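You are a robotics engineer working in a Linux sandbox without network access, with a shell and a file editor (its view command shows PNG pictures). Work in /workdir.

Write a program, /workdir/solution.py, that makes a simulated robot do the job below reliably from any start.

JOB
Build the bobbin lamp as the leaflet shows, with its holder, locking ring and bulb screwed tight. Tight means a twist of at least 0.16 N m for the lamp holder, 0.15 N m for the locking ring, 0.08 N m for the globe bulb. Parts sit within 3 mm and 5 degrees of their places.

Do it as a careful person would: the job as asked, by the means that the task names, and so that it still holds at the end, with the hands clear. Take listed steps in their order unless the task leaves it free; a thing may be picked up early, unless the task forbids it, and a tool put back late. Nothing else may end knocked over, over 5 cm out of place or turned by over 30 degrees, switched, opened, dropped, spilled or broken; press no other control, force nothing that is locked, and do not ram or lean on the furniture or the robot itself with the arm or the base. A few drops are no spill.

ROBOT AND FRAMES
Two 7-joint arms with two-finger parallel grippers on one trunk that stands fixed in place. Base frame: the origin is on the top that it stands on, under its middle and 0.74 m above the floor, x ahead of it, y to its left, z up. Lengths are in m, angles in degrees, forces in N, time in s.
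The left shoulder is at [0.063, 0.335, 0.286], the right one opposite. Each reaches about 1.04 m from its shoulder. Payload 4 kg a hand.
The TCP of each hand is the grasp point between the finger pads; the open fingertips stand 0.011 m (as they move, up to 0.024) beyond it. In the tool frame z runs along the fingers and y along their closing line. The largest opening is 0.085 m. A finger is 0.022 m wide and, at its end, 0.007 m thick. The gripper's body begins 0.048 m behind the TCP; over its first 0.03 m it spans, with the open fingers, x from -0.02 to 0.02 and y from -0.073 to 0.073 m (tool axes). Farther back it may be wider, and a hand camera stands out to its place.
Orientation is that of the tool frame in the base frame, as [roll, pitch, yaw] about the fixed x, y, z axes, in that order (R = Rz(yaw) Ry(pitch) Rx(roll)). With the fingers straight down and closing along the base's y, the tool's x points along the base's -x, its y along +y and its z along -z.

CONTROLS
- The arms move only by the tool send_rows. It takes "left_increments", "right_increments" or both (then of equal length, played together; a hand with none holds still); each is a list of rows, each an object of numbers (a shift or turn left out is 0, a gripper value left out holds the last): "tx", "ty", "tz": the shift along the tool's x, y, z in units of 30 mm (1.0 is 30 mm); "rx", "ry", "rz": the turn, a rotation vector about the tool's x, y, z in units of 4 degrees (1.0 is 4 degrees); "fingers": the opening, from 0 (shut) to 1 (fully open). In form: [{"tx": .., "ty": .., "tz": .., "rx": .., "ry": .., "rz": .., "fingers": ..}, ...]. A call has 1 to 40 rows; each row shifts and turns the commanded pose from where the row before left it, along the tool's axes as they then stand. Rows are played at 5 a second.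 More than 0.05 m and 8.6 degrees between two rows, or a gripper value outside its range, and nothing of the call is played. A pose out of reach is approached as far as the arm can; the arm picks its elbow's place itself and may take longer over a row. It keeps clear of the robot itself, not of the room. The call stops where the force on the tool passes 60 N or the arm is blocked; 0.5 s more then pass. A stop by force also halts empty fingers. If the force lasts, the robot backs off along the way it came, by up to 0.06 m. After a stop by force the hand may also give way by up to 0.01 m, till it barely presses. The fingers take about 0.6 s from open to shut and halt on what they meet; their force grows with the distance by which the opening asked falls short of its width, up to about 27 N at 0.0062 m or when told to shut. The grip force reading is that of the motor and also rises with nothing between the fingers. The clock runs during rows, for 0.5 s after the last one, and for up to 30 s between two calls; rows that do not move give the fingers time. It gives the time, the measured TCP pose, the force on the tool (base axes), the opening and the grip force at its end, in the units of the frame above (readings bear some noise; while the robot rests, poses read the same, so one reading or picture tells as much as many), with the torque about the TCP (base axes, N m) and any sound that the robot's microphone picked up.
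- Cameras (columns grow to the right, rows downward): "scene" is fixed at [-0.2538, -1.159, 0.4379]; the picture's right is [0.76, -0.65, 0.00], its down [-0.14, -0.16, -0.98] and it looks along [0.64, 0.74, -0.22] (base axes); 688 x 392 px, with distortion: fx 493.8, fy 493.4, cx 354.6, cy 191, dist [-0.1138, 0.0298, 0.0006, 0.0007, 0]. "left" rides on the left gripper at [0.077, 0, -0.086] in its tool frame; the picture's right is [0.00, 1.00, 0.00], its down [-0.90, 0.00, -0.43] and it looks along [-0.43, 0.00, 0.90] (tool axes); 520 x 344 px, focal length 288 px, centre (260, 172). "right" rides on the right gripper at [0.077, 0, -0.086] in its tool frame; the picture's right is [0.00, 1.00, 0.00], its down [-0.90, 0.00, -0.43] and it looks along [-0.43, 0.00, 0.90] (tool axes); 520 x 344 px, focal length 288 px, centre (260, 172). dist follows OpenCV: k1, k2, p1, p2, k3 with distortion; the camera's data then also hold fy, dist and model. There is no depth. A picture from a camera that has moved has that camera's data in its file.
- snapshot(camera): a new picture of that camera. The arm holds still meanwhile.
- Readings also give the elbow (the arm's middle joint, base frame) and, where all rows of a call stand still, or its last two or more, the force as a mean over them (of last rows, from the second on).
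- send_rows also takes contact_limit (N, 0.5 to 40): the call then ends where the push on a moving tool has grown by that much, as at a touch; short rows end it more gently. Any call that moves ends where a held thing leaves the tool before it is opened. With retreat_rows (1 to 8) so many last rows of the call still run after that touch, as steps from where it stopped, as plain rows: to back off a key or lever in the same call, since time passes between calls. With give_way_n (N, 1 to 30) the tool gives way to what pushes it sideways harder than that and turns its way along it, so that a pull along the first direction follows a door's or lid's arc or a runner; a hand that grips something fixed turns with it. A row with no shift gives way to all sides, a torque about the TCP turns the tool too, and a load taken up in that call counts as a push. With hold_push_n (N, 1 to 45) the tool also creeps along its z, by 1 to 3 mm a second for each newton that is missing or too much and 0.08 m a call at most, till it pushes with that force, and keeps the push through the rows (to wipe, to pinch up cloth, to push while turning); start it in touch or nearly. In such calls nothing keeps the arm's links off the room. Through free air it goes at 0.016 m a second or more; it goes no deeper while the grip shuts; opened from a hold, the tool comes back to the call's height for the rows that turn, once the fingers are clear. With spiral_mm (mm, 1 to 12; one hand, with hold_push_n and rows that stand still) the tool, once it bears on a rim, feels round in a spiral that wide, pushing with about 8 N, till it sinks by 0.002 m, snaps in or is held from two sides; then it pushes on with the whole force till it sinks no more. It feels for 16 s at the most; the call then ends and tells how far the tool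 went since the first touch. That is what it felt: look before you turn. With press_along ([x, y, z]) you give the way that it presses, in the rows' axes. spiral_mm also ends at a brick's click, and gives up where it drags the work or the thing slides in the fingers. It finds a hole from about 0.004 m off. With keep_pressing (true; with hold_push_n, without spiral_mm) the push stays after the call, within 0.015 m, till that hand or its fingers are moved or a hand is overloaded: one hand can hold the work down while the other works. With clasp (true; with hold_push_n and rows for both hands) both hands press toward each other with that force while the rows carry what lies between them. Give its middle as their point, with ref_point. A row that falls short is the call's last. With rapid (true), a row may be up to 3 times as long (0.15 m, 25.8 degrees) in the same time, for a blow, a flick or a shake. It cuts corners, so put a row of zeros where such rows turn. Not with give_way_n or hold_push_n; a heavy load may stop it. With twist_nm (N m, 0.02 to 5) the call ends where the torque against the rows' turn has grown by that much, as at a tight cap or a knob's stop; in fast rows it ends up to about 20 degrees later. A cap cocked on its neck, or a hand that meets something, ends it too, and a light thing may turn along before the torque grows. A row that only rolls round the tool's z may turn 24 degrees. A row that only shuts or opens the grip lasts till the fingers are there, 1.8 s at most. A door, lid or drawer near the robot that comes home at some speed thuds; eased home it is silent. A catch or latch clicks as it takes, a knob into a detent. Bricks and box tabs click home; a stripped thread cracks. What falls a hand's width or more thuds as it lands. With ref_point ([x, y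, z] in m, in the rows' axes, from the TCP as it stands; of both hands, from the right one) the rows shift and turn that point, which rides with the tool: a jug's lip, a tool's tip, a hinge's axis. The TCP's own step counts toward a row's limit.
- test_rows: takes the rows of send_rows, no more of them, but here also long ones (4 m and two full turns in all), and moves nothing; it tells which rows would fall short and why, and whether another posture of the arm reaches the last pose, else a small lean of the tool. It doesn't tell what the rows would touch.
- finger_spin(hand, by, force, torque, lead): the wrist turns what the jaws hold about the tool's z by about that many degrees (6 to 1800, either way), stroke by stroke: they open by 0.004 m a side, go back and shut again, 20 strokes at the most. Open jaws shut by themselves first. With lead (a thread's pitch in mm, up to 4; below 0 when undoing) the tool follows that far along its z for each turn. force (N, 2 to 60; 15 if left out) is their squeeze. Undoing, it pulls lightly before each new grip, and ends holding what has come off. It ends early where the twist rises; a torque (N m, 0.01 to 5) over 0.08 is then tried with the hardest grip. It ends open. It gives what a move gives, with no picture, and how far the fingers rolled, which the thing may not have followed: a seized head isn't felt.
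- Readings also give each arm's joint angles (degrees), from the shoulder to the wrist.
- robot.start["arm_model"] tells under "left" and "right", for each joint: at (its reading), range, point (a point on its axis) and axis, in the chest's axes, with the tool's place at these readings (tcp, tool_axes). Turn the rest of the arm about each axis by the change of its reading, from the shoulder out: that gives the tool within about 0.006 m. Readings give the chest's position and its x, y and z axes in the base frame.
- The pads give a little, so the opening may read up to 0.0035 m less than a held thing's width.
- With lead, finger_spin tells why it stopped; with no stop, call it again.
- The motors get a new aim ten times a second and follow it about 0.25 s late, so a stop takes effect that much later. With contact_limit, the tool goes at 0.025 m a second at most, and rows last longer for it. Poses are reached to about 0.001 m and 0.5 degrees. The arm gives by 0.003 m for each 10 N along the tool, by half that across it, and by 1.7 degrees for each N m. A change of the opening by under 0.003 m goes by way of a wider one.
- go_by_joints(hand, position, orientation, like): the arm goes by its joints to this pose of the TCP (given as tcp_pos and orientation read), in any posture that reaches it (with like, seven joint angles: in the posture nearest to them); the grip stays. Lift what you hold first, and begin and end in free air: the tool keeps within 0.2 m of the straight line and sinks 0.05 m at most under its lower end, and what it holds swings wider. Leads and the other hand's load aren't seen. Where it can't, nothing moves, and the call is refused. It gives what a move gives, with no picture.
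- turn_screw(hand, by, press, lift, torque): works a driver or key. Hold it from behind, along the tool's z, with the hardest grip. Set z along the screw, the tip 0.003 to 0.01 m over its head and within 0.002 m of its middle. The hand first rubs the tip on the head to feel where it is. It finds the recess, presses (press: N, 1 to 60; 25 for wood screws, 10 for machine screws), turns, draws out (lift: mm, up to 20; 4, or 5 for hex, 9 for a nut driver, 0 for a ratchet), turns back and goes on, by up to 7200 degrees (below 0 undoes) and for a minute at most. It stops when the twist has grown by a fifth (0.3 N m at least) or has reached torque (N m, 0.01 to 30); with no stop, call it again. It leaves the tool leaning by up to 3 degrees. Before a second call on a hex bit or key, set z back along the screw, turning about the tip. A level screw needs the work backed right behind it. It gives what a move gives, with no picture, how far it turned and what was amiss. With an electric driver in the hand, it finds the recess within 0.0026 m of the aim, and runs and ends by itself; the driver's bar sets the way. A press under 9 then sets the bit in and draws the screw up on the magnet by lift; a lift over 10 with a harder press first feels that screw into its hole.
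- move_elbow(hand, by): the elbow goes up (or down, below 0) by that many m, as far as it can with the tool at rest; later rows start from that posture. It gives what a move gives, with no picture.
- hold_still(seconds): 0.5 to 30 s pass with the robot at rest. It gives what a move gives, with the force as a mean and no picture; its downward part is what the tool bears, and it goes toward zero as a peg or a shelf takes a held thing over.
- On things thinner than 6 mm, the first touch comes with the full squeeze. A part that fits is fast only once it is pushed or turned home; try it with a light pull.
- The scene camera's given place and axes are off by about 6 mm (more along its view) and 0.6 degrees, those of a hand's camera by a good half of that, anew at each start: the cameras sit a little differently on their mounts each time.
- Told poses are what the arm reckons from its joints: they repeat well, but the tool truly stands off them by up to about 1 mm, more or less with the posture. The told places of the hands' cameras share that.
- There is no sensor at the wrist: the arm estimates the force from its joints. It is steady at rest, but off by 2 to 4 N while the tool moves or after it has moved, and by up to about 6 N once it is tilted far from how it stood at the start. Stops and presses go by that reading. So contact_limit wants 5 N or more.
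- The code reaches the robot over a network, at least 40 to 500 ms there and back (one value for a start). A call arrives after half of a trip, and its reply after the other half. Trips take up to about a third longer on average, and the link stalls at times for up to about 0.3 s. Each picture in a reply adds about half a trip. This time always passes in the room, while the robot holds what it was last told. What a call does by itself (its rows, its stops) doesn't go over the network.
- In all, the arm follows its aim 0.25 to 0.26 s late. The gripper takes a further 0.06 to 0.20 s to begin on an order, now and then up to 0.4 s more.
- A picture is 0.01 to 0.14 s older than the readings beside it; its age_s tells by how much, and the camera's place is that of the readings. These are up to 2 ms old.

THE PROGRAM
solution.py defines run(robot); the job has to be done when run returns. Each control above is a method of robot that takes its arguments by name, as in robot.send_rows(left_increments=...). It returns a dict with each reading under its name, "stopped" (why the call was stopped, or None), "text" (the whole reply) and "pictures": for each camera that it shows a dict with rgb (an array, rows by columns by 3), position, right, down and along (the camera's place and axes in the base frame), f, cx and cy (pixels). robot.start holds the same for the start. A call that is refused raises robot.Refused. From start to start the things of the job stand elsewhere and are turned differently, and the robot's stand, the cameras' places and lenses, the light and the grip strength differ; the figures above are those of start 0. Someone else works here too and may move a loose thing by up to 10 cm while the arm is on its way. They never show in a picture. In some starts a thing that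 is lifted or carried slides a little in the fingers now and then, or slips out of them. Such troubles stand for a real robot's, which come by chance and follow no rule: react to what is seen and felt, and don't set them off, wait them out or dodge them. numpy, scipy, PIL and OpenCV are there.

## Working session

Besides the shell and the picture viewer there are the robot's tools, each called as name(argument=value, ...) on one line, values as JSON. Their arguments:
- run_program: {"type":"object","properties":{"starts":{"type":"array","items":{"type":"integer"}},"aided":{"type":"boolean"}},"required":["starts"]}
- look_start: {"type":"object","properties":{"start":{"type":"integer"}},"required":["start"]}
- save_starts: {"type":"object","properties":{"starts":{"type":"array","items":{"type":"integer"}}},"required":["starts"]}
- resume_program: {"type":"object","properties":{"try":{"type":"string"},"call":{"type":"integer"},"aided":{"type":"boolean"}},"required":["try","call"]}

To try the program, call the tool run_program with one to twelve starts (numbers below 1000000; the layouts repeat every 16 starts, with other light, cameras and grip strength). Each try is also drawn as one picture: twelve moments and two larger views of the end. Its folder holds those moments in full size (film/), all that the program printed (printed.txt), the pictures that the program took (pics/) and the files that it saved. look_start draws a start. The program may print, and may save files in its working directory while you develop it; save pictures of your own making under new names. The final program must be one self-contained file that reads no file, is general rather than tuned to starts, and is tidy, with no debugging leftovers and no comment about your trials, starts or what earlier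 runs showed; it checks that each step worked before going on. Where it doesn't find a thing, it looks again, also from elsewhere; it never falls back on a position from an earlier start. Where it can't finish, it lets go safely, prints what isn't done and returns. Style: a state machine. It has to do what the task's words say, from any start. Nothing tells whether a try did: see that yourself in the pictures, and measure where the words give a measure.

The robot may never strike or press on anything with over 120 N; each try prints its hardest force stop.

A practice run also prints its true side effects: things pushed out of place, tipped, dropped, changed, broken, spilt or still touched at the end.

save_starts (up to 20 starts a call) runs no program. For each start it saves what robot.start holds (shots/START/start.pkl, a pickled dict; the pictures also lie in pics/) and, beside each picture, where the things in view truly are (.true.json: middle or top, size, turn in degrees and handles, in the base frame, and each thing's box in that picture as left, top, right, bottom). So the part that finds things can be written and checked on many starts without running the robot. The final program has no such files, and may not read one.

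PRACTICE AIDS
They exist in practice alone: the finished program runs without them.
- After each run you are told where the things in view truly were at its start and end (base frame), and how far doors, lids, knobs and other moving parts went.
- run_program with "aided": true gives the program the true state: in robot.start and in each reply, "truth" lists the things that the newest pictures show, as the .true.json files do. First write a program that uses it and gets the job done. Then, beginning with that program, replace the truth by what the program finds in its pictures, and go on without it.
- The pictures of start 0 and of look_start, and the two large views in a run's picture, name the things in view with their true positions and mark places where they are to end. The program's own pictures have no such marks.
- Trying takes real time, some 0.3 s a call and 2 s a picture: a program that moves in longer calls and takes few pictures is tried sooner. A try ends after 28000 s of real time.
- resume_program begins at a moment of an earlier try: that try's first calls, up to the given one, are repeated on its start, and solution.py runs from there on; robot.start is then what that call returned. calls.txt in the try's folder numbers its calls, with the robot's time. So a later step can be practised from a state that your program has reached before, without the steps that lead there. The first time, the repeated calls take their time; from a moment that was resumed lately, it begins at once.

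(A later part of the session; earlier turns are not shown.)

run_program(starts=[2012,2013,2014,2015,2016,2017,2018,2019,2020,2021,2022,2023], aided=true)

```text
start 2012: the program ran to its end; ended at 615 s after 301 calls; force stops 0; side effects: bl holder on the floor; picture: runs/038_start2012/film.png
truly, at the start (base frame, m): wooden bobbin middle [0.46, -0.02, 0.018], turned -68.0 degrees; brass spacer middle [0.45, -0.276, 0.024], turned 0.0 degrees; wooden bobbin middle [0.195, -0.163, 0.022], turned -99.0 degrees; brass spacer middle [0.39, -0.276, 0.024], turned 0.0 degrees; wooden bobbin middle [0.296, -0.117, 0.022], turned 58.0 degrees; brass spacer middle [0.33, -0.276, 0.024], turned 0.0 degrees; wooden bobbin middle [0.516, -0.353, 0.01], turned -147.0 degrees; brass spacer middle [0.27, -0.276, 0.024], turned 0.0 degrees; wooden bobbin middle [0.405, -0.328, 0.022], turned -71.0 degrees; neck collar middle [0.212, -0.105, 0.018], turned -55.0 degrees; leaf shade middle [0.92, -0.063, 0.06], turned -99.0 degrees; lamp holder middle [0.582, -0.33, 0.041], turned 108.0 degrees; locking ring middle [0.824, -0.258, 0.018], turned -95.0 degrees; globe bulb middle [0.536, -0.046, 0.05], turned 102.0 degrees; lamp leaflet middle [0.561, 0.142, 0.133], turned 6.0 degrees; lamp plinth middle [0.58, -0.151, 0.103], turned 0.0 degrees
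truly, at the end (base frame, m): wooden bobbin middle [0.58, -0.152, 0.05], turned -47.0 degrees; brass spacer middle [0.581, -0.152, 0.064], turned 35.0 degrees; wooden bobbin middle [0.581, -0.152, 0.078], turned -90.0 degrees; brass spacer middle [0.58, -0.151, 0.092], turned -10.0 degrees; wooden bobbin middle [0.58, -0.152, 0.106], turned 43.0 degrees; brass spacer middle [0.58, -0.152, 0.119], turned 13.0 degrees; wooden bobbin middle [0.581, -0.152, 0.133], turned -44.0 degrees; brass spacer middle [0.581, -0.152, 0.147], turned 7.0 degrees; wooden bobbin middle [0.581, -0.152, 0.161], turned -67.0 degrees; neck collar middle [0.581, -0.152, 0.177], turned -105.0 degrees; leaf shade middle [0.92, -0.063, 0.06], turned -99.0 degrees; lamp holder middle [0.53, -0.779, -0.721], turned 6.0 degrees; locking ring middle [0.824, -0.258, 0.018], turned -95.0 degrees; globe bulb middle [0.536, -0.046, 0.05], turned 102.0 degrees; lamp leaflet middle [0.561, 0.142, 0.133], turned 6.0 degrees; lamp plinth middle [0.58, -0.152, 0.103], turned 1.0 degrees
red bobbin: it slipped out of the fingers
green bobbin: it slipped out of the fingers
neck collar: it slipped out of the fingers
lamp holder: it slipped out of the fingers
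Stopped, as the lamp holder is nowhere to be seen. Not done: lamp holder, shade, locking ring, globe bulb.

start 2013: the program ran to its end; ended at 875 s after 359 calls; force stops 0; side effects: none; picture: runs/038_start2013/film.png
truly, at the start (base frame, m): wooden bobbin middle [0.172, -0.273, 0.019], turned -9.0 degrees; brass spacer middle [0.45, -0.276, 0.024], turned 0.0 degrees; wooden bobbin middle [0.391, -0.1, 0.022], turned -5.0 degrees; brass spacer middle [0.39, -0.276, 0.024], turned 0.0 degrees; wooden bobbin middle [0.488, -0.341, 0.017], turned 0.0 degrees; brass spacer middle [0.33, -0.276, 0.024], turned 0.0 degrees; wooden bobbin middle [0.302, -0.036, 0.022], turned -13.0 degrees; brass spacer middle [0.27, -0.276, 0.024], turned 0.0 degrees; wooden bobbin middle [0.181, -0.109, 0.022], turned 5.0 degrees; neck collar middle [0.636, -0.317, 0.018], turned 50.0 degrees; leaf shade middle [0.903, -0.272, 0.061], turned -131.0 degrees; lamp holder middle [0.524, 0.043, 0.019], turned -1.0 degrees; locking ring middle [0.69, -0.153, 0.018], turned -109.0 degrees; globe bulb middle [0.537, -0.274, 0.05], turned 22.0 degrees; lamp leaflet middle [0.632, 0.19, 0.133], turned 11.0 degrees; lamp plinth middle [0.58, -0.151, 0.103], turned 0.0 degrees
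truly, at the end (base frame, m): wooden bobbin middle [0.58, -0.152, 0.05], turned -109.0 degrees; brass spacer middle [0.58, -0.151, 0.064], turned -15.0 degrees; wooden bobbin middle [0.58, -0.152, 0.078], turned -16.0 degrees; brass spacer middle [0.58, -0.152, 0.092], turned -16.0 degrees; wooden bobbin middle [0.579, -0.152, 0.106], turned 62.0 degrees; brass spacer middle [0.579, -0.151, 0.119], turned 4.0 degrees; wooden bobbin middle [0.579, -0.151, 0.133], turned -32.0 degrees; brass spacer middle [0.58, -0.151, 0.147], turned 48.0 degrees; wooden bobbin middle [0.579, -0.152, 0.161], turned -58.0 degrees; neck collar middle [0.579, -0.152, 0.177], turned 51.0 degrees; leaf shade middle [0.58, -0.151, 0.241], turned -95.0 degrees; lamp holder middle [0.58, -0.151, 0.214], turned 17.0 degrees; locking ring middle [0.58, -0.151, 0.226], turned 18.0 degrees; globe bulb middle [0.58, -0.151, 0.263], turned 52.0 degrees; lamp leaflet middle [0.632, 0.19, 0.133], turned 11.0 degrees; lamp plinth middle [0.58, -0.151, 0.103], turned -3.0 degrees
pink bobbin: it slipped out of the fingers
shade: it slipped out of the fingers
locking ring: it slipped out of the fingers
The lamp is built.

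start 2014: the program ran to its end; ended at 778 s after 305 calls; force stops 0; side effects: none; picture: runs/038_start2014/film.png
truly, at the start (base frame, m): wooden bobbin middle [0.311, -0.086, 0.022], turned 20.0 degrees; brass spacer middle [0.45, -0.276, 0.024], turned 0.0 degrees; wooden bobbin middle [0.42, -0.328, 0.022], turned -94.0 degrees; brass spacer middle [0.39, -0.276, 0.024], turned 0.0 degrees; wooden bobbin middle [0.638, -0.012, 0.015], turned 85.0 degrees; brass spacer middle [0.33, -0.276, 0.024], turned 0.0 degrees; wooden bobbin middle [0.514, -0.045, 0.022], turned 178.0 degrees; brass spacer middle [0.27, -0.276, 0.024], turned 0.0 degrees; wooden bobbin middle [0.189, -0.081, 0.022], turned 99.0 degrees; neck collar middle [0.381, -0.037, 0.018], turned -160.0 degrees; leaf shade middle [0.964, -0.174, 0.061], turned -73.0 degrees; lamp holder middle [0.748, -0.076, 0.041], turned -21.0 degrees; locking ring middle [0.538, -0.301, 0.018], turned 51.0 degrees; globe bulb middle [0.466, -0.171, 0.05], turned 177.0 degrees; lamp plinth middle [0.58, -0.151, 0.103], turned 0.0 degrees; lamp leaflet middle [0.699, 0.163, 0.133], turned -11.0 degrees
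truly, at the end (base frame, m): wooden bobbin middle [0.581, -0.151, 0.05], turned -114.0 degrees; brass spacer middle [0.58, -0.152, 0.064], turned 67.0 degrees; wooden bobbin middle [0.58, -0.152, 0.078], turned -73.0 degrees; brass spacer middle [0.579, -0.151, 0.092], turned 13.0 degrees; wooden bobbin middle [0.58, -0.151, 0.106], turned 14.0 degrees; brass spacer middle [0.58, -0.151, 0.119], turned 13.0 degrees; wooden bobbin middle [0.58, -0.151, 0.133], turned -179.0 degrees; brass spacer middle [0.58, -0.152, 0.147], turned 1.0 degrees; wooden bobbin middle [0.58, -0.152, 0.161], turned 72.0 degrees; neck collar middle [0.58, -0.152, 0.177], turned -168.0 degrees; leaf shade middle [0.58, -0.151, 0.241], turned -114.0 degrees; lamp holder middle [0.58, -0.151, 0.214], turned -27.0 degrees; locking ring middle [0.58, -0.151, 0.226], turned 115.0 degrees; globe bulb middle [0.58, -0.151, 0.263], turned -38.0 degrees; lamp plinth middle [0.58, -0.151, 0.103], turned -3.0 degrees
third spacer: it slipped out of the fingers
The lamp is built.

start 2015: the program ran to its end; ended at 952 s after 398 calls; force stops 0; side effects: none; picture: runs/038_start2015/film.png
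truly, at the start (base frame, m): wooden bobbin middle [0.398, -0.016, 0.016], turned -175.0 degrees; brass spacer middle [0.45, -0.276, 0.024], turned 0.0 degrees; wooden bobbin middle [0.225, -0.117, 0.022], turned 64.0 degrees; brass spacer middle [0.39, -0.276, 0.024], turned 0.0 degrees; wooden bobbin middle [0.212, -0.264, 0.022], turned -45.0 degrees; brass spacer middle [0.33, -0.276, 0.024], turned 0.0 degrees; wooden bobbin middle [0.361, -0.09, 0.022], turned -8.0 degrees; brass spacer middle [0.27, -0.276, 0.024], turned 0.0 degrees; wooden bobbin middle [0.244, -0.02, 0.016], turned 41.0 degrees; neck collar middle [0.556, -0.053, 0.018], turned -20.0 degrees; leaf shade middle [0.958, -0.074, 0.058], turned -149.0 degrees; lamp holder middle [0.872, -0.321, 0.041], turned -155.0 degrees; locking ring middle [0.62, -0.263, 0.018], turned -150.0 degrees; globe bulb middle [0.528, -0.289, 0.05], turned -32.0 degrees; lamp leaflet middle [0.541, 0.169, 0.133], turned -12.0 degrees; lamp plinth middle [0.58, -0.151, 0.103], turned 0.0 degrees
truly, at the end (base frame, m): wooden bobbin middle [0.58, -0.152, 0.05], turned -108.0 degrees; brass spacer middle [0.579, -0.151, 0.064], turned -18.0 degrees; wooden bobbin middle [0.579, -0.151, 0.078], turned 42.0 degrees; brass spacer middle [0.579, -0.151, 0.092], turned 11.0 degrees; wooden bobbin middle [0.58, -0.151, 0.106], turned -2.0 degrees; brass spacer middle [0.58, -0.151, 0.119], turned 13.0 degrees; wooden bobbin middle [0.58, -0.152, 0.133], turned -17.0 degrees; brass spacer middle [0.58, -0.151, 0.147], turned 4.0 degrees; wooden bobbin middle [0.58, -0.152, 0.161], turned -18.0 degrees; neck collar middle [0.58, -0.152, 0.177], turned -69.0 degrees; leaf shade middle [0.58, -0.151, 0.241], turned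 -60.0 degrees; locking ring middle [0.58, -0.151, 0.226], turned -35.0 degrees; globe bulb middle [0.58, -0.151, 0.263], turned -44.0 degrees; lamp leaflet middle [0.541, 0.169, 0.133], turned -12.0 degrees; lamp plinth middle [0.58, -0.151, 0.103], turned -3.0 degrees
third spacer: it slipped out of the fingers
pink bobbin: it slipped out of the fingers
neck collar: it slipped out of the fingers
lamp holder: it slipped out of the fingers
locking ring: it slipped out of the fingers
globe bulb: it slipped out of the fingers
The lamp is built.

start 2016: the program ran to its end; ended at 808 s after 335 calls; force stops 0; side effects: none; picture: runs/038_start2016/film.png
truly, at the start (base frame, m): wooden bobbin middle [0.533, -0.025, 0.02], turned 65.0 degrees; brass spacer middle [0.45, -0.276, 0.024], turned 0.0 degrees; wooden bobbin middle [0.28, -0.048, 0.022], turned 160.0 degrees; brass spacer middle [0.39, -0.276, 0.024], turned 0.0 degrees; wooden bobbin middle [0.366, -0.133, 0.022], turned 138.0 degrees; brass spacer middle [0.33, -0.276, 0.024], turned 0.0 degrees; wooden bobbin middle [0.646, -0.29, 0.022], turned -61.0 degrees; brass spacer middle [0.27, -0.276, 0.024], turned 0.0 degrees; wooden bobbin middle [0.391, -0.022, 0.017], turned -178.0 degrees; neck collar middle [0.483, -0.368, 0.006], turned 142.0 degrees; leaf shade middle [0.943, -0.081, 0.06], turned -38.0 degrees; lamp holder middle [0.911, -0.246, 0.041], turned 13.0 degrees; locking ring middle [0.515, -0.299, 0.018], turned 39.0 degrees; globe bulb middle [0.624, -0.046, 0.05], turned 7.0 degrees; lamp leaflet middle [0.605, 0.18, 0.133], turned 2.0 degrees; lamp board middle [0.58, -0.181, 0.015], turned 0.0 degrees
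truly, at the end (base frame, m): wooden bobbin middle [0.58, -0.152, 0.05], turned -27.0 degrees; brass spacer middle [0.58, -0.15, 0.064], turned 22.0 degrees; wooden bobbin middle [0.58, -0.15, 0.078], turned 134.0 degrees; brass spacer middle [0.58, -0.15, 0.092], turned -4.0 degrees; wooden bobbin middle [0.58, -0.15, 0.106], turned 159.0 degrees; brass spacer middle [0.58, -0.151, 0.119], turned 5.0 degrees; wooden bobbin middle [0.581, -0.151, 0.133], turned -46.0 degrees; brass spacer middle [0.58, -0.151, 0.147], turned -7.0 degrees; wooden bobbin middle [0.58, -0.151, 0.161], turned 73.0 degrees; neck collar middle [0.579, -0.151, 0.177], turned 163.0 degrees; leaf shade middle [0.58, -0.151, 0.241], turned -9.0 degrees; locking ring middle [0.58, -0.151, 0.226], turned -160.0 degrees; globe bulb middle [0.58, -0.151, 0.263], turned 13.0 degrees; lamp leaflet middle [0.605, 0.18, 0.133], turned 2.0 degrees; lamp plinth middle [0.58, -0.151, 0.103], turned -3.0 degrees
green bobbin: it slipped out of the fingers
fourth spacer: it slipped out of the fingers
locking ring: it slipped out of the fingers
The lamp is built.

start 2017: the program ran to its end; ended at 261 s after 85 calls; force stops 0; side effects: none; picture: runs/038_start2017/film.png
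truly, at the start (base frame, m): wooden bobbin middle [0.21, -0.263, 0.022], turned -176.0 degrees; brass spacer middle [0.45, -0.276, 0.024], turned 0.0 degrees; wooden bobbin middle [0.459, -0.108, 0.022], turned 61.0 degrees; brass spacer middle [0.39, -0.276, 0.024], turned 0.0 degrees; wooden bobbin middle [0.658, -0.341, 0.017], turned 0.0 degrees; brass spacer middle [0.33, -0.276, 0.024], turned 0.0 degrees; wooden bobbin middle [0.561, -0.34, 0.017], turned 18.0 degrees; brass spacer middle [0.27, -0.276, 0.024], turned 0.0 degrees; wooden bobbin middle [0.326, -0.094, 0.022], turned -27.0 degrees; neck collar middle [0.26, -0.362, 0.006], turned 154.0 degrees; leaf shade middle [0.866, -0.072, 0.061], turned -105.0 degrees; lamp holder middle [0.732, -0.344, 0.029], turned 67.0 degrees; locking ring middle [0.698, -0.082, 0.018], turned -145.0 degrees; globe bulb middle [0.546, -0.254, 0.05], turned -117.0 degrees; lamp plinth middle [0.58, -0.151, 0.103], turned 0.0 degrees; lamp leaflet middle [0.578, 0.212, 0.133], turned 8.0 degrees
truly, at the end (base frame, m): wooden bobbin middle [0.579, -0.151, 0.05], turned 90.0 degrees; brass spacer middle [0.499, -0.194, 0.016], turned 150.0 degrees; wooden bobbin middle [0.459, -0.108, 0.022], turned 61.0 degrees; brass spacer middle [0.39, -0.276, 0.024], turned 0.0 degrees; wooden bobbin middle [0.658, -0.341, 0.017], turned 0.0 degrees; brass spacer middle [0.33, -0.276, 0.024], turned 0.0 degrees; wooden bobbin middle [0.561, -0.34, 0.017], turned 19.0 degrees; brass spacer middle [0.27, -0.276, 0.024], turned 0.0 degrees; wooden bobbin middle [0.326, -0.094, 0.022], turned -27.0 degrees; neck collar middle [0.26, -0.362, 0.006], turned 154.0 degrees; leaf shade middle [0.866, -0.072, 0.061], turned -105.0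 degrees; lamp holder middle [0.732, -0.344, 0.029], turned 67.0 degrees; locking ring middle [0.698, -0.082, 0.018], turned -145.0 degrees; globe bulb middle [0.546, -0.254, 0.05], turned -117.0 degrees; lamp leaflet middle [0.578, 0.212, 0.133], turned 8.0 degrees; lamp plinth middle [0.58, -0.151, 0.103], turned 0.0 degrees
first spacer: it slipped out of the fingers
first spacer: there is no free grasp
first spacer: there is no free grasp
first spacer: there is no free grasp
first spacer: there is no free grasp
first spacer: there is no free grasp
first spacer: there is no free grasp
first spacer: there is no free grasp
first spacer: there is no free grasp
first spacer: there is no free grasp
first spacer: there is no free grasp
Stopped, as the first spacer went wrong too often. Not done: first spacer, cream bobbin, second spacer, red bobbin, third spacer, green bobbin, fourth spacer, pink bobbin, neck collar, lamp holder, shade, locking ring, globe bulb.

start 2018: the program ran to its end; ended at 592 s after 282 calls; force stops 0; side effects: bl pink on the floor; picture: runs/038_start2018/film.png
truly, at the start (base frame, m): wooden bobbin middle [0.401, -0.36, 0.01], turned -118.0 degrees; brass spacer middle [0.45, -0.276, 0.024], turned 0.0 degrees; wooden bobbin middle [0.267, -0.36, 0.01], turned -143.0 degrees; brass spacer middle [0.39, -0.276, 0.024], turned 0.0 degrees; wooden bobbin middle [0.577, -0.017, 0.016], turned 144.0 degrees; brass spacer middle [0.33, -0.276, 0.024], turned 0.0 degrees; wooden bobbin middle [0.509, -0.294, 0.022], turned -142.0 degrees; brass spacer middle [0.27, -0.276, 0.024], turned 0.0 degrees; wooden bobbin middle [0.195, -0.319, 0.022], turned 120.0 degrees; neck collar middle [0.252, -0.2, 0.018], turned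 -120.0 degrees; leaf shade middle [0.972, -0.144, 0.061], turned -110.0 degrees; lamp holder middle [0.645, -0.052, 0.041], turned 178.0 degrees; locking ring middle [0.603, -0.337, 0.016], turned 22.0 degrees; globe bulb middle [0.756, -0.363, 0.038], turned 67.0 degrees; lamp leaflet middle [0.532, 0.193, 0.133], turned -6.0 degrees; lamp plinth middle [0.58, -0.151, 0.103], turned 0.0 degrees
truly, at the end (base frame, m): wooden bobbin middle [0.58, -0.152, 0.05], turned 127.0 degrees; brass spacer middle [0.58, -0.152, 0.064], turned 37.0 degrees; wooden bobbin middle [0.58, -0.152, 0.078], turned -113.0 degrees; brass spacer middle [0.58, -0.152, 0.092], turned -12.0 degrees; wooden bobbin middle [0.579, -0.152, 0.106], turned 108.0 degrees; brass spacer middle [0.58, -0.152, 0.119], turned 8.0 degrees; wooden bobbin middle [0.581, -0.152, 0.133], turned -135.0 degrees; brass spacer middle [0.58, -0.151, 0.147], turned -3.0 degrees; wooden bobbin middle [-0.95, 0.061, -0.721], turned 144.0 degrees; neck collar middle [0.252, -0.2, 0.018], turned -120.0 degrees; leaf shade middle [0.972, -0.144, 0.061], turned -110.0 degrees; lamp holder middle [0.645, -0.052, 0.041], turned 178.0 degrees; locking ring middle [0.603, -0.337, 0.015], turned 22.0 degrees; globe bulb middle [0.756, -0.363, 0.038], turned 67.0 degrees; lamp leaflet middle [0.532, 0.193, 0.133], turned -6.0 degrees; lamp plinth middle [0.58, -0.152, 0.103], turned 0.0 degrees
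blue bobbin: it slipped out of the fingers
fourth spacer: it slipped out of the fingers
pink bobbin: it does not go on
pink bobbin: it does not sit in its place
Stopped, as the pink bobbin is nowhere to be seen. Not done: pink bobbin, neck collar, lamp holder, shade, locking ring, globe bulb.

start 2019: the program ran to its end; ended at 823 s after 348 calls; force stops 0; side effects: none; picture: runs/038_start2019/film.png
truly, at the start (base frame, m): wooden bobbin middle [0.201, -0.269, 0.022], turned 80.0 degrees; brass spacer middle [0.45, -0.276, 0.024], turned 0.0 degrees; wooden bobbin middle [0.185, -0.139, 0.022], turned -46.0 degrees; brass spacer middle [0.39, -0.276, 0.024], turned 0.0 degrees; wooden bobbin middle [0.265, -0.034, 0.022], turned -21.0 degrees; brass spacer middle [0.33, -0.276, 0.024], turned 0.0 degrees; wooden bobbin middle [0.598, -0.359, 0.01], turned 155.0 degrees; brass spacer middle [0.27, -0.276, 0.024], turned 0.0 degrees; wooden bobbin middle [0.429, -0.011, 0.01], turned 128.0 degrees; neck collar middle [0.257, -0.33, 0.018], turned -39.0 degrees; leaf shade middle [0.937, -0.203, 0.061], turned -88.0 degrees; lamp holder middle [0.69, -0.344, 0.029], turned -138.0 degrees; locking ring middle [0.746, -0.087, 0.018], turned -9.0 degrees; globe bulb middle [0.584, -0.043, 0.05], turned -127.0 degrees; lamp leaflet middle [0.634, 0.139, 0.133], turned 1.0 degrees; lamp plinth middle [0.58, -0.151, 0.103], turned 0.0 degrees
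truly, at the end (base frame, m): wooden bobbin middle [0.579, -0.151, 0.05], turned -11.0 degrees; brass spacer middle [0.58, -0.151, 0.064], turned 5.0 degrees; wooden bobbin middle [0.58, -0.151, 0.078], turned -34.0 degrees; brass spacer middle [0.58, -0.152, 0.092], turned -17.0 degrees; wooden bobbin middle [0.58, -0.151, 0.106], turned -26.0 degrees; brass spacer middle [0.58, -0.151, 0.119], turned 13.0 degrees; wooden bobbin middle [0.58, -0.151, 0.133], turned -110.0 degrees; brass spacer middle [0.58, -0.151, 0.147], turned 4.0 degrees; wooden bobbin middle [0.58, -0.151, 0.161], turned 49.0 degrees; leaf shade middle [0.58, -0.151, 0.241], turned -58.0 degrees; lamp holder middle [0.58, -0.151, 0.214], turned -156.0 degrees; locking ring middle [0.58, -0.151, 0.226], turned 7.0 degrees; globe bulb middle [0.58, -0.151, 0.263], turned 130.0 degrees; lamp leaflet middle [0.634, 0.139, 0.133], turned 1.0 degrees; lamp plinth middle [0.58, -0.151, 0.103], turned -3.0 degrees
first spacer: it slipped out of the fingers
third spacer: it slipped out of the fingers
locking ring: it slipped out of the fingers
globe bulb: it slipped out of the fingers
The lamp is built.

start 2020: the program ran to its end; ended at 983 s after 404 calls; force stops 0; side effects: none; picture: runs/038_start2020/film.png
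truly, at the start (base frame, m): wooden bobbin middle [0.188, -0.208, 0.022], turned -171.0 degrees; brass spacer middle [0.45, -0.276, 0.024], turned 0.0 degrees; wooden bobbin middle [0.588, -0.052, 0.022], turned -3.0 degrees; brass spacer middle [0.39, -0.276, 0.024], turned 0.0 degrees; wooden bobbin middle [0.692, -0.145, 0.022], turned 89.0 degrees; brass spacer middle [0.33, -0.276, 0.024], turned 0.0 degrees; wooden bobbin middle [0.535, -0.289, 0.022], turned -81.0 degrees; brass spacer middle [0.27, -0.276, 0.024], turned 0.0 degrees; wooden bobbin middle [0.247, -0.056, 0.022], turned 69.0 degrees; neck collar middle [0.648, -0.058, 0.018], turned 108.0 degrees; leaf shade middle [0.972, -0.097, 0.059], turned -9.0 degrees; lamp holder middle [0.6, -0.285, 0.041], turned -2.0 degrees; locking ring middle [0.925, -0.247, 0.018], turned -49.0 degrees; globe bulb middle [0.621, -0.353, 0.038], turned -71.0 degrees; lamp leaflet middle [0.553, 0.161, 0.133], turned 2.0 degrees; lamp plinth middle [0.58, -0.151, 0.103], turned 0.0 degrees
truly, at the end (base frame, m): wooden bobbin middle [0.58, -0.151, 0.05], turned 65.0 degrees; brass spacer middle [0.579, -0.152, 0.064], turned 68.0 degrees; wooden bobbin middle [0.58, -0.152, 0.078], turned -64.0 degrees; brass spacer middle [0.58, -0.151, 0.092], turned 6.0 degrees; wooden bobbin middle [0.58, -0.151, 0.106], turned 126.0 degrees; brass spacer middle [0.579, -0.151, 0.119], turned 7.0 degrees; wooden bobbin middle [0.58, -0.151, 0.133], turned -78.0 degrees; brass spacer middle [0.579, -0.151, 0.147], turned 46.0 degrees; wooden bobbin middle [0.579, -0.151, 0.161], turned 14.0 degrees; neck collar middle [0.579, -0.151, 0.177], turned 100.0 degrees; leaf shade middle [0.58, -0.151, 0.241], turned 78.0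 degrees; lamp holder middle [0.58, -0.151, 0.214], turned 1.0 degrees; locking ring middle [0.58, -0.151, 0.226], turned -1.0 degrees; globe bulb middle [0.58, -0.151, 0.263], turned 58.0 degrees; lamp leaflet middle [0.553, 0.161, 0.133], turned 2.0 degrees; lamp plinth middle [0.58, -0.151, 0.103], turned -3.0 degrees
red bobbin: it slipped out of the fingers
pink bobbin: it slipped out of the fingers
globe bulb: it slipped out of the fingers
globe bulb: it does not get tight
globe bulb: it does not sit in its place
The lamp is built.

start 2021: the program ran to its end; ended at 1249 s after 446 calls; force stops 0; side effects: none; picture: runs/038_start2021/film.png
truly, at the start (base frame, m): wooden bobbin middle [0.357, -0.043, 0.022], turned 69.0 degrees; brass spacer middle [0.45, -0.276, 0.024], turned 0.0 degrees; wooden bobbin middle [0.249, -0.212, 0.022], turned -43.0 degrees; brass spacer middle [0.39, -0.276, 0.024], turned 0.0 degrees; wooden bobbin middle [0.723, -0.362, 0.01], turned 97.0 degrees; brass spacer middle [0.33, -0.276, 0.024], turned 0.0 degrees; wooden bobbin middle [0.57, -0.305, 0.022], turned -101.0 degrees; brass spacer middle [0.27, -0.276, 0.024], turned 0.0 degrees; wooden bobbin middle [0.228, -0.032, 0.022], turned 162.0 degrees; neck collar middle [0.275, -0.37, 0.006], turned 11.0 degrees; leaf shade middle [0.911, -0.081, 0.061], turned -14.0 degrees; lamp holder middle [0.411, -0.137, 0.041], turned 5.0 degrees; locking ring middle [0.634, -0.295, 0.018], turned 25.0 degrees; globe bulb middle [0.739, -0.045, 0.05], turned -71.0 degrees; lamp leaflet middle [0.585, 0.206, 0.133], turned -8.0 degrees; lamp plinth middle [0.58, -0.151, 0.103], turned 0.0 degrees
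truly, at the end (base frame, m): wooden bobbin middle [0.579, -0.151, 0.05], turned -24.0 degrees; brass spacer middle [0.58, -0.151, 0.064], turned 52.0 degrees; wooden bobbin middle [0.58, -0.15, 0.078], turned -33.0 degrees; brass spacer middle [0.58, -0.151, 0.092], turned -19.0 degrees; wooden bobbin middle [0.58, -0.151, 0.106], turned -169.0 degrees; brass spacer middle [0.579, -0.151, 0.119], turned 6.0 degrees; wooden bobbin middle [0.58, -0.151, 0.133], turned -108.0 degrees; brass spacer middle [0.581, -0.151, 0.147], turned 35.0 degrees; wooden bobbin middle [0.581, -0.151, 0.161], turned 102.0 degrees; leaf shade middle [0.58, -0.151, 0.241], turned -179.0 degrees; lamp holder middle [0.58, -0.151, 0.214], turned 92.0 degrees; locking ring middle [0.58, -0.151, 0.226], turned 50.0 degrees; globe bulb middle [0.58, -0.151, 0.263], turned 81.0 degrees; lamp leaflet middle [0.585, 0.206, 0.133], turned -8.0 degrees; lamp plinth middle [0.58, -0.151, 0.103], turned -3.0 degrees
blue bobbin: it slipped out of the fingers
red bobbin: it slipped out of the fingers
pink bobbin: it slipped out of the fingers
lamp holder: it slipped out of the fingers
shade: it slipped out of the fingers
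shade: it slipped out of the fingers
shade: there is no free grasp
shade: there is no free grasp
globe bulb: it slipped out of the fingers
The lamp is built.

start 2022: the program ran to its end; ended at 1702 s after 441 calls; force stops 0; side effects: none; picture: runs/038_start2022/film.png
truly, at the start (base frame, m): wooden bobbin middle [0.187, -0.244, 0.022], turned 160.0 degrees; brass spacer middle [0.45, -0.276, 0.024], turned 0.0 degrees; wooden bobbin middle [0.372, -0.074, 0.022], turned -98.0 degrees; brass spacer middle [0.39, -0.276, 0.024], turned 0.0 degrees; wooden bobbin middle [0.464, -0.208, 0.022], turned -27.0 degrees; brass spacer middle [0.33, -0.276, 0.024], turned 0.0 degrees; wooden bobbin middle [0.469, -0.111, 0.022], turned 108.0 degrees; brass spacer middle [0.27, -0.276, 0.024], turned 0.0 degrees; wooden bobbin middle [0.367, -0.172, 0.022], turned -175.0 degrees; neck collar middle [0.249, -0.235, 0.018], turned 83.0 degrees; leaf shade middle [0.9, -0.241, 0.061], turned 117.0 degrees; lamp holder middle [0.602, -0.365, 0.029], turned -180.0 degrees; locking ring middle [0.682, -0.026, 0.016], turned 150.0 degrees; globe bulb middle [0.528, -0.317, 0.05], turned 179.0 degrees; lamp leaflet middle [0.653, 0.147, 0.133], turned 0.0 degrees; lamp plinth middle [0.58, -0.151, 0.103], turned 0.0 degrees
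truly, at the end (base frame, m): wooden bobbin middle [0.579, -0.151, 0.05], turned 70.0 degrees; brass spacer middle [0.58, -0.151, 0.064], turned 17.0 degrees; wooden bobbin middle [0.58, -0.151, 0.078], turned -103.0 degrees; brass spacer middle [0.579, -0.151, 0.092], turned -13.0 degrees; wooden bobbin middle [0.58, -0.151, 0.106], turned -103.0 degrees; brass spacer middle [0.58, -0.151, 0.119], turned 43.0 degrees; wooden bobbin middle [0.579, -0.151, 0.133], turned 85.0 degrees; brass spacer middle [0.579, -0.151, 0.147], turned 49.0 degrees; wooden bobbin middle [0.58, -0.151, 0.161], turned 146.0 degrees; leaf shade middle [0.579, -0.151, 0.241], turned -77.0 degrees; locking ring middle [0.579, -0.15, 0.226], turned 62.0 degrees; globe bulb middle [0.528, -0.317, 0.05], turned 179.0 degrees; lamp plinth middle [0.58, -0.151, 0.103], turned -2.0 degrees; lamp leaflet middle [0.653, 0.147, 0.133], turned 0.0 degrees
red bobbin: it slipped out of the fingers
third spacer: it slipped out of the fingers
green bobbin: it slipped out of the fingers
neck collar: it slipped out of the fingers
locking ring: it slipped out of the fingers
locking ring: it jams before it is home
locking ring: it does not get tight
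locking ring: it does not get tight
locking ring: it jams before it is home
locking ring: it does not get tight
locking ring: it jams before it is home
locking ring: it does not get tight
locking ring: it jams before it is home
locking ring: it does not get tight
locking ring: it jams before it is home
Stopped, as the locking ring went wrong too often. Not done: locking ring, globe bulb.

start 2023: the program ran to its end; ended at 502 s after 218 calls; force stops 0; side effects: none; picture: runs/038_start2023/film.png
truly, at the start (base frame, m): wooden bobbin middle [0.472, -0.023, 0.019], turned 28.0 degrees; brass spacer middle [0.45, -0.276, 0.024], turned 0.0 degrees; wooden bobbin middle [0.286, -0.339, 0.019], turned 78.0 degrees; brass spacer middle [0.39, -0.276, 0.024], turned 0.0 degrees; wooden bobbin middle [0.434, -0.34, 0.018], turned 148.0 degrees; brass spacer middle [0.33, -0.276, 0.024], turned 0.0 degrees; wooden bobbin middle [0.699, -0.105, 0.022], turned -171.0 degrees; brass spacer middle [0.27, -0.276, 0.024], turned 0.0 degrees; wooden bobbin middle [0.192, -0.201, 0.022], turned -140.0 degrees; neck collar middle [0.307, -0.045, 0.018], turned -112.0 degrees; leaf shade middle [0.941, -0.196, 0.061], turned -41.0 degrees; lamp holder middle [0.409, -0.132, 0.041], turned -88.0 degrees; locking ring middle [0.513, -0.258, 0.018], turned -134.0 degrees; globe bulb middle [0.623, -0.021, 0.038], turned 32.0 degrees; lamp leaflet middle [0.635, 0.154, 0.133], turned -2.0 degrees
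truly, at the end (base frame, m): wooden bobbin middle [0.58, -0.152, 0.05], turned 24.0 degrees; brass spacer middle [0.581, -0.151, 0.064], turned 42.0 degrees; wooden bobbin middle [0.58, -0.152, 0.078], turned -158.0 degrees; brass spacer middle [0.58, -0.151, 0.092], turned 15.0 degrees; wooden bobbin middle [0.581, -0.151, 0.114], turned -106.0 degrees; brass spacer middle [0.581, -0.151, 0.1], turned -16.0 degrees; wooden bobbin middle [0.699, -0.105, 0.022], turned -171.0 degrees; brass spacer middle [0.27, -0.276, 0.024], turned 0.0 degrees; wooden bobbin middle [0.192, -0.201, 0.022], turned -140.0 degrees; neck collar middle [0.307, -0.045, 0.018], turned -112.0 degrees; leaf shade middle [0.941, -0.196, 0.061], turned -41.0 degrees; lamp holder middle [0.409, -0.132, 0.041], turned -88.0 degrees; locking ring middle [0.513, -0.258, 0.018], turned -134.0 degrees; globe bulb middle [0.623, -0.021, 0.038], turned 32.0 degrees; lamp leaflet middle [0.635, 0.154, 0.133], turned -2.0 degrees; lamp plinth middle [0.58, -0.151, 0.103], turned 0.0 degrees
first spacer: it slipped out of the fingers
second spacer: it slipped out of the fingers
second spacer: it slipped out of the fingers
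second spacer: it does not sit in its place
Stopped, as the third spacer is nowhere to be seen. Not done: third spacer, green bobbin, fourth spacer, pink bobbin, neck collar, lamp holder, shade, locking ring, globe bulb.
```

```bash
cd /workdir; p(){ awk -v a="$2" -v b="$3" '$1>=a && $1<=b' runs/038_start$1/log.txt | cut -c1-190; }; echo == 2018; grep -n "INJECT\|FAILED" runs/038_start2018/log.txt; grep -A32 "CHOOSE pink" runs/038_start2018/log.txt | cut -c1-200 | head -60
```

```text
== 2018
16:   58   INJECT drop in grasp (402.7,-360.1,113.4)
19:   60   !! FAILED it slipped out of the fingers
113:  271   INJECT slide (-0.8,0.0,7.5)
171:  361   INJECT drop in carry (423.5,-213.3,200.9)
174:  364   !! FAILED it slipped out of the fingers
204:  410   INJECT slide (-0.5,0.0,-6.2)
215:  429   !! FAILED it does not go on
231:  468   !! FAILED it does not sit in its place
  394 CHOOSE pink #202 
  394 APPROACH pink #202 
  394    plan a30 roll8 held(0.0,0.0,19.3) way(0.0,0.0,1.0)
  399    #204 seen False (195,-320,23) s0.50 err(0.1,-0.6,0.6) tilt 0/0
  399 APPROACH pink #204 
  399    plan a30 roll5 held(3.0,0.0,16.8) way(0.0,0.0,1.0)
  402    #206 seen True (195,-319,22) s0.51 err(-0.2,-0.4,0.5) tilt 0/0
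  402 CLOSE_IN pink #206 
  404    #208 seen True (195,-319,23) s0.35 err(0.2,-0.5,1.2) tilt 0/0
  408 GRASP pink #209 
  409    shut w37.7 off (0.3,0.1,0.3)
  410   INJECT slide (-0.5,0.0,-6.2)
  412 CARRY pink #213 
  416    #215 load True s0.75 (5.1,0.1,12.6) a34 err(3.6,-3.6,2.8) tilt 4/1 w37.7
  416    post (580.2,-152.3) err(0.2,-0.3)
  416 INSERT pink #215 
  418    #217 bring (-0.2,-0.1,0.2) to 207.0 F (-1.0,0.4,0.9)
  421    #218 send_rows (580.9,-153.5,219.6) F (-2.4,-0.1,0.7) w37.7 q (6,53,4,48,-29,102,-48) stopped in row 7: TOUCH 
  421    #218 bring (-0.5,-0.1,7.2) to 199.0 F (-2.4,-0.1,0.7)
  424    #219 send_rows (580.0,-152.5,212.0) F (-1.0,1.3,0.9) w36.8 q (6,54,4,49,-29,101,-48) the right tool went since the first touch: [-0.0013, 0.0007, -0.0071] stopped in row 3: it sank and bears 
  425    #220 send_rows (579.8,-152.3,211.3) F (-0.2,0.0,0.7) w36.8 q (6,54,4,49,-29,101,-48) stopped in row 3: TOUCH 
  426    #221 send_rows (579.8,-152.4,210.5) F (0.2,-0.8,0.4) w36.8 q (6,54,4,49,-29,101,-48) stopped in row 3: TOUCH 
  429   !! FAILED it does not go on
  429 CARRY pink #223 
  435    #225 load True s0.83 (3.6,0.1,6.5) a29 err(1.3,7.5,5.3) tilt 6/45 w36.8
  435    post (580.6,-152.4) err(0.6,-0.4)
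  435 INSERT pink #225 
  438    #227 bring (-0.2,-0.2,-1.0) to 207.0 F (1.6,0.0,-0.2)
  440    #228 send_rows (580.2,-153.3,210.2) F (0.0,-1.0,-0.3) w36.8 q (29,50,-6,55,27,94,49) stopped in row 9: TOUCH 
  440    #228 bring (-0.2,0.4,3.9) to 199.0 F (0.0,-1.0,-0.3)
  450    #229 send_rows (577.0,-160.4,203.8) F (-0.4,-0.5,0.7) w36.8 q (28,49,-6,57,27,93,48) the right tool went since the first touch: [-0.0034, -0.007, -0.0061] stopped in row 3: it sank and bears 
  452    open at (-2.5,-8.9,165.5) F (1.0,-3.4,1.6)
  454 CHECK pink #231 
```

```bash
cd /workdir && echo == 2023; grep -n "INJECT\|FAILED" runs/038_start2023/log.txt; awk '/FAILED it slipped/{n++} n>=3' runs/038_start2023/log.txt | grep -v "plan\|seen\|APPROACH\|CLOSE_IN\|CHOOSE" | cut -c1-170 | head -60
```

```text
== 2023
35:  101   INJECT drop in grasp (448.7,-277.3,136.5)
38:  104   !! FAILED it slipped out of the fingers
87:  216   INJECT drop in carry (495.9,-198.0,211.9)
90:  219   !! FAILED it slipped out of the fingers
107:  244   !! FAILED it slipped out of the fingers
113:  258   !! FAILED it does not sit in its place
  244   !! FAILED it slipped out of the fingers
  244 CHECK spacer #119 
  245    #121 sits False (1.5,0.5,0.0) o0.06 v1.00 f0.11
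  248    #123 sits False (1.9,1.6,-0.0) o0.07 v1.00 f0.10
  252    #125 sits False (1.9,-1.8,-0.1) o0.07 v1.00 f0.09
  258    #127 sits False (0.4,2.9,-0.0) o0.08 v1.00 f0.11
  258   !! FAILED it does not sit in its place
  258 SEARCH spacer #127 
  305 GRASP spacer #144 
  306    shut w27.3 off (0.4,-0.6,0.7)
  310 CARRY spacer #148 
  313    #150 load True s0.77 (-0.6,-0.7,19.7) a8 err(-2.1,-0.8,0.2) tilt 2/0 w27.3
  313    post (579.9,-151.6) err(-0.1,-0.6)
  313 INSERT spacer #150 
  316    #152 bring (-0.2,-1.1,-0.5) to 201.0 F (2.1,1.8,0.4)
  319    #153 bring (-0.9,0.8,-0.0) to 193.0 F (-0.8,1.8,0.3)
  323    open at (-1.5,0.3,130.0) F (1.2,1.5,0.7)
  324 CHECK spacer #155 
  326    #157 sits True (-2.9,0.3,0.2) o0.61 v1.00 f1.00
  341 GRASP red #162 q3=12
  343    shut w44.7 off (-0.1,-0.4,-0.3)
  346 CARRY red #166 q3=20
  351    #168 load True s0.71 (-4.8,-0.6,15.9) a-22 err(-1.3,-0.6,-1.2) tilt 5/3 w44.7
  351    post (579.6,-151.8) err(-0.4,-0.8)
  351 INSERT red #168 
  354    #170 bring (0.1,-0.9,-0.3) to 207.0 F (0.1,2.4,0.1)
  357    #171 bring (-0.5,1.0,1.7) to 199.0 F (-0.8,3.0,4.0)
  362    open at (-1.1,0.7,127.5) F (0.2,0.6,2.0)
  363 CHECK red #173 
  365    #175 sits True (-0.4,0.7,0.2) o0.54 v1.00 f0.95
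  365 SEARCH spacer #175 
  492 GIVE_UP spacer #215 
  492 LEAVE spacer #215 
  502 real 701 s, cpu 82 s
```

```bash
cd /workdir && echo == 2022; awk '/CHOOSE ring/{n++} n>=2' runs/038_start2022/log.txt | grep -v "plan\|APPROACH\|CLOSE_IN\|CHOOSE" | cut -c1-230 | head -42
```

```text
== 2022
  719    #321 seen True (631,7,6) s0.67 err(-0.8,-0.7,0.2) tilt 0/180
  722    #323 seen True (631,7,6) s0.54 err(-1.3,-0.9,0.4) tilt 0/180
  725 GRASP ring #324 
  728    shut w41.6 off (-0.3,-0.0,-0.8)
  731 CARRY ring #328 q3=-8
  735    #330 load True s0.82 (1.1,0.0,18.3) a-2 err(-1.5,-0.9,0.6) tilt 2/180 w41.6
  735    post (579.3,-151.8) err(-0.7,-0.8)
  735 INSERT ring #330 q3=-9
  738    #332 bring (-0.2,0.8,0.1) to 252.0 F (1.2,-2.4,1.5)
  741    #333 bring (0.4,-0.4,-0.3) to 244.0 F (-1.3,-0.2,1.1)
  743    open at (0.8,0.0,230.9) F (0.3,-1.1,2.5)
  744 SCREW ring #335 q3=-8
  757    #337 finger_spin (578.4,-152.5,256.0) F (-0.3,-0.6,1.0) w49.9 q (16,35,-6,67,3,78,-16) fingers rolled: 2.0 strokes: 2 stopped: the twist at the wrist rose to the torque asked for 
  757   !! FAILED it jams before it is home
  766    #338 finger_spin (579.4,-153.3,257.0) F (-0.2,0.0,-0.6) w40.7 q (6,37,-24,66,14,79,68) fingers rolled: -92.0 strokes: 2 
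  767 CHECK ring #339 q3=-24
  768    #341 sits True (-0.7,0.7,-0.3) o0.53 v1.00 f0.86
  768 SCREW ring #341 q3=-25
  836    #344 finger_spin (579.7,-152.8,256.0) F (-0.9,-0.4,1.1) w27.3 q (19,34,1,68,-1,77,-32) fingers rolled: 542.0 strokes: 5 stopped: the grip shut on nothing 
  859    #346 finger_spin (579.3,-152.0,245.8) F (-1.5,-0.4,-1.0) w62.0 q (34,37,29,68,-17,79,-138) fingers rolled: 298.0 strokes: 3 
  877    #348 finger_spin (578.6,-152.1,245.2) F (0.0,-1.8,1.1) w62.0 q (34,36,29,70,-17,78,-138) fingers rolled: 120.0 strokes: 2 
  894    #350 finger_spin (579.4,-151.4,245.3) F (-0.4,0.8,-1.1) w62.0 q (34,37,29,69,-17,78,-138) fingers rolled: 120.0 strokes: 2 
  912    #352 finger_spin (579.2,-151.8,245.6) F (-0.4,-1.2,1.1) w63.1 q (34,37,29,69,-17,78,-138) fingers rolled: 120.0 strokes: 2 
  930    #354 finger_spin (579.4,-152.0,244.8) F (-1.1,-1.4,1.2) w63.1 q (34,37,29,69,-17,78,-138) fingers rolled: 120.0 strokes: 2 
  930   !! FAILED it does not get tight
  930 CHECK ring #354 q3=29
  931    #356 sits True (-1.5,-1.9,-0.4) o0.48 v1.00 f0.86
  931 SCREW ring #356 q3=29
  980    #359 finger_spin (579.6,-152.1,255.7) F (-0.5,0.1,1.7) w26.8 q (18,35,-2,67,1,78,-10) fingers rolled: 350.0 strokes: 3 stopped: the grip shut on nothing 
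 1017    #361 finger_spin (579.6,-152.6,247.1) F (-0.7,-0.6,-0.3) w64.0 q (33,36,27,69,-16,78,-128) fingers rolled: 490.0 strokes: 4 
 1034    #363 finger_spin (579.8,-151.7,245.2) F (-1.2,-0.2,1.6) w63.6 q (33,37,27,69,-16,78,-128) fingers rolled: 120.0 strokes: 2 
 1052    #365 finger_spin (578.6,-150.6,244.5) F (-1.0,-0.3,0.7) w63.6 q (33,37,27,69,-16,78,-128) fingers rolled: 120.0 strokes: 2 
 1070    #367 finger_spin (579.5,-151.7,244.4) F (0.6,-1.1,1.3) w63.6 q (33,36,27,69,-16,78,-128) fingers rolled: 120.0 strokes: 2 
 1088    #369 finger_spin (579.1,-150.9,244.7) F (-0.3,-0.1,1.4) w63.6 q (33,37,27,69,-16,78,-128) fingers rolled: 120.0 strokes: 2 
 1088   !! FAILED it does not get tight
 1088 CHECK ring #369 q3=27
 1090    #371 sits True (-1.6,-1.7,-0.3) o0.53 v1.00 f0.90
 1090 SCREW ring #371 q3=27
 1112    #374 finger_spin (579.9,-152.2,255.6) F (0.1,0.8,0.4) w41.1 q (20,35,2,67,-1,78,-21) fingers rolled: 2.0 strokes: 2 stopped: the twist at the wrist rose to the torque asked for 
 1112   !! FAILED it jams before it is home
 1121    #375 finger_spin (579.1,-152.5,256.3) F (0.3,0.3,1.9) w40.7 q (9,36,-20,67,12,79,62) fingers rolled: -92.0 strokes: 2 
 1122 CHECK ring #376 q3=-20
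```

```bash
cd /workdir && for s in 2013 2014 2015 2016 2019 2020 2021; do echo == $s; awk '/INSERT ring/{n=1} /CHOOSE bulb/{n=0} n' runs/038_start$s/log.txt | grep "spin\|open at" | cut -c1-150; grep -A2 "CARRY ring" runs/038_start$s/log.txt | grep load | tail -1; done; grep -B3 -A12 "INSERT shade" runs/038_start2022/log.txt | cut -c1-200 | tail -16; cd dev; SC=2.2 W=480 N=4 python vw.py 038:2022/330,341,356,371
```

```text
== 2013
  663    open at (-0.5,1.3,232.3) F (1.8,3.2,2.9)
  727    #329 finger_spin (578.7,-151.8,245.6) F (1.6,0.9,-0.2) w64.0 q (27,36,16,68,-10,78,-80) fingers rolled: 723.0 strokes: 6 stopped: the twist a
  740    #331 finger_spin (579.3,-152.5,245.3) F (1.2,-0.6,-0.2) w61.9 q (28,36,17,69,-10,77,-83) fingers rolled: 1.0 strokes: 2 stopped: the twist at
  657    #321 load True s0.92 (-0.4,-0.8,19.3) a9 err(-0.9,-1.4,0.6) tilt 1/0 w42.9
== 2014
  564    open at (0.3,1.7,233.4) F (-2.2,2.3,9.8)
  627    #274 finger_spin (580.3,-150.8,241.4) F (0.9,0.1,0.4) w61.6 q (32,36,25,70,-16,77,-132) fingers rolled: 699.0 strokes: 6 stopped: the twist a
  640    #276 finger_spin (579.6,-151.9,245.9) F (0.4,0.6,1.2) w61.6 q (32,36,26,69,-15,78,-134) fingers rolled: 1.0 strokes: 2 stopped: the twist at 
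  557    #266 load True s0.87 (-0.1,-0.7,17.4) a-1 err(0.3,-0.9,1.7) tilt 1/0 w41.6
== 2015
  697    open at (-0.0,1.5,232.5) F (2.3,2.7,3.0)
  762    #338 finger_spin (579.8,-150.8,247.3) F (-0.6,1.1,0.9) w62.7 q (28,36,18,69,-12,77,-73) fingers rolled: 716.0 strokes: 6 stopped: the twist a
  775    #340 finger_spin (580.4,-152.1,245.6) F (-0.2,1.8,0.3) w61.6 q (29,36,19,69,-11,77,-76) fingers rolled: 1.0 strokes: 2 stopped: the twist at 
  690    #330 load True s0.92 (0.3,-0.2,18.8) a9 err(0.2,-0.1,0.7) tilt 1/0 w42.4
== 2016
  616    open at (0.7,0.4,232.4) F (0.7,0.4,1.3)
  680    #306 finger_spin (580.2,-151.5,244.1) F (2.5,-0.1,-0.5) w64.0 q (25,36,12,68,-7,77,-83) fingers rolled: 742.0 strokes: 6 stopped: the twist a
  693    #308 finger_spin (580.4,-151.2,245.2) F (0.4,-1.1,-3.4) w61.9 q (25,36,12,68,-8,77,-84) fingers rolled: 1.0 strokes: 2 stopped: the twist at 
  610    #298 load True s0.89 (0.6,0.4,19.0) a8 err(-0.2,-0.6,0.8) tilt 1/1 w42.8
== 2019
  595    open at (0.9,0.8,232.8) F (3.2,3.3,2.5)
  668    #305 finger_spin (580.5,-151.5,246.4) F (-0.8,-1.3,-1.0) w63.2 q (18,36,-2,67,2,77,-12) fingers rolled: 721.0 strokes: 7 stopped: the twist a
  681    #307 finger_spin (580.3,-151.8,245.4) F (-0.5,-0.3,-0.9) w63.2 q (18,36,-2,68,1,76,-15) fingers rolled: 1.0 strokes: 2 stopped: the twist at 
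  587    #297 load True s0.94 (-5.0,-0.4,18.9) a-10 err(-0.3,-0.7,0.6) tilt 0/0 w42.8
== 2020
  630    open at (1.6,-0.3,232.8) F (0.1,0.1,1.8)
  701    #306 finger_spin (579.4,-151.9,245.2) F (-1.3,0.5,-0.3) w62.8 q (20,36,3,68,-1,77,-12) fingers rolled: 721.0 strokes: 7 stopped: the twist at
  714    #308 finger_spin (579.4,-152.2,245.2) F (-1.0,1.9,-1.9) w61.6 q (21,35,4,68,-2,76,-16) fingers rolled: 2.0 strokes: 2 stopped: the twist at t
  623    #299 load True s0.91 (1.3,0.6,17.5) a-2 err(-1.1,-0.9,0.7) tilt 1/0 w42.1
== 2021
  962    open at (1.7,-0.3,234.4) F (-2.0,-3.8,10.6)
 1035    #386 finger_spin (578.6,-151.6,239.8) F (1.7,0.2,0.4) w62.8 q (18,35,-3,70,2,75,-24) fingers rolled: 731.0 strokes: 7 stopped: the twist at t
 1049    #388 finger_spin (578.7,-151.7,245.7) F (2.6,-1.2,-1.7) w62.0 q (18,35,-2,68,1,76,-29) fingers rolled: 2.0 strokes: 2 stopped: the twist at t
  952    #378 load True s0.83 (1.1,0.8,16.5) a-0 err(0.8,0.6,2.7) tilt 1/0 w42.4
  662 CARRY shade #294 q3=12
  666    #296 load True s0.76 (-14.4,-83.6,56.9) a-20 err(-0.9,-0.8,-0.8) tilt 1/0 w4.8
  666    post (579.4,-152.0) err(-0.6,-1.0)
  666 INSERT shade #296 
  678    #300 bring (0.2,0.2,0.1) to 256.0 F (-1.1,-1.5,0.5)
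  678    #301 load True s0.75 (-14.8,-83.1,57.2) a-20 err(-0.6,-1.3,-1.1) tilt 1/1 w4.8
  680    open at (-0.3,-0.2,241.6) F (-0.7,0.2,0.0)
  681 CHECK shade #303 
  682    #305 sits True (-0.9,-0.2,0.4) o0.80 v0.47 f1.00
  682 CHOOSE ring #305 
  682 APPROACH ring #305 
  682    plan a-30 roll38 held(0.0,0.0,19.3) way(0.0,0.0,1.0)
  688    #307 seen True (681,-27,15) s0.38 err(-0.8,-0.7,-0.5) tilt 30/32
  688 CLOSE_IN ring #307 
  688    plan a-30 roll29 held(-6.0,0.0,19.3) way(0.0,0.0,1.0)
  691    #309 seen True (681,-29,14) s0.35 err(-1.1,-2.7,-1.8) tilt 31/32
```

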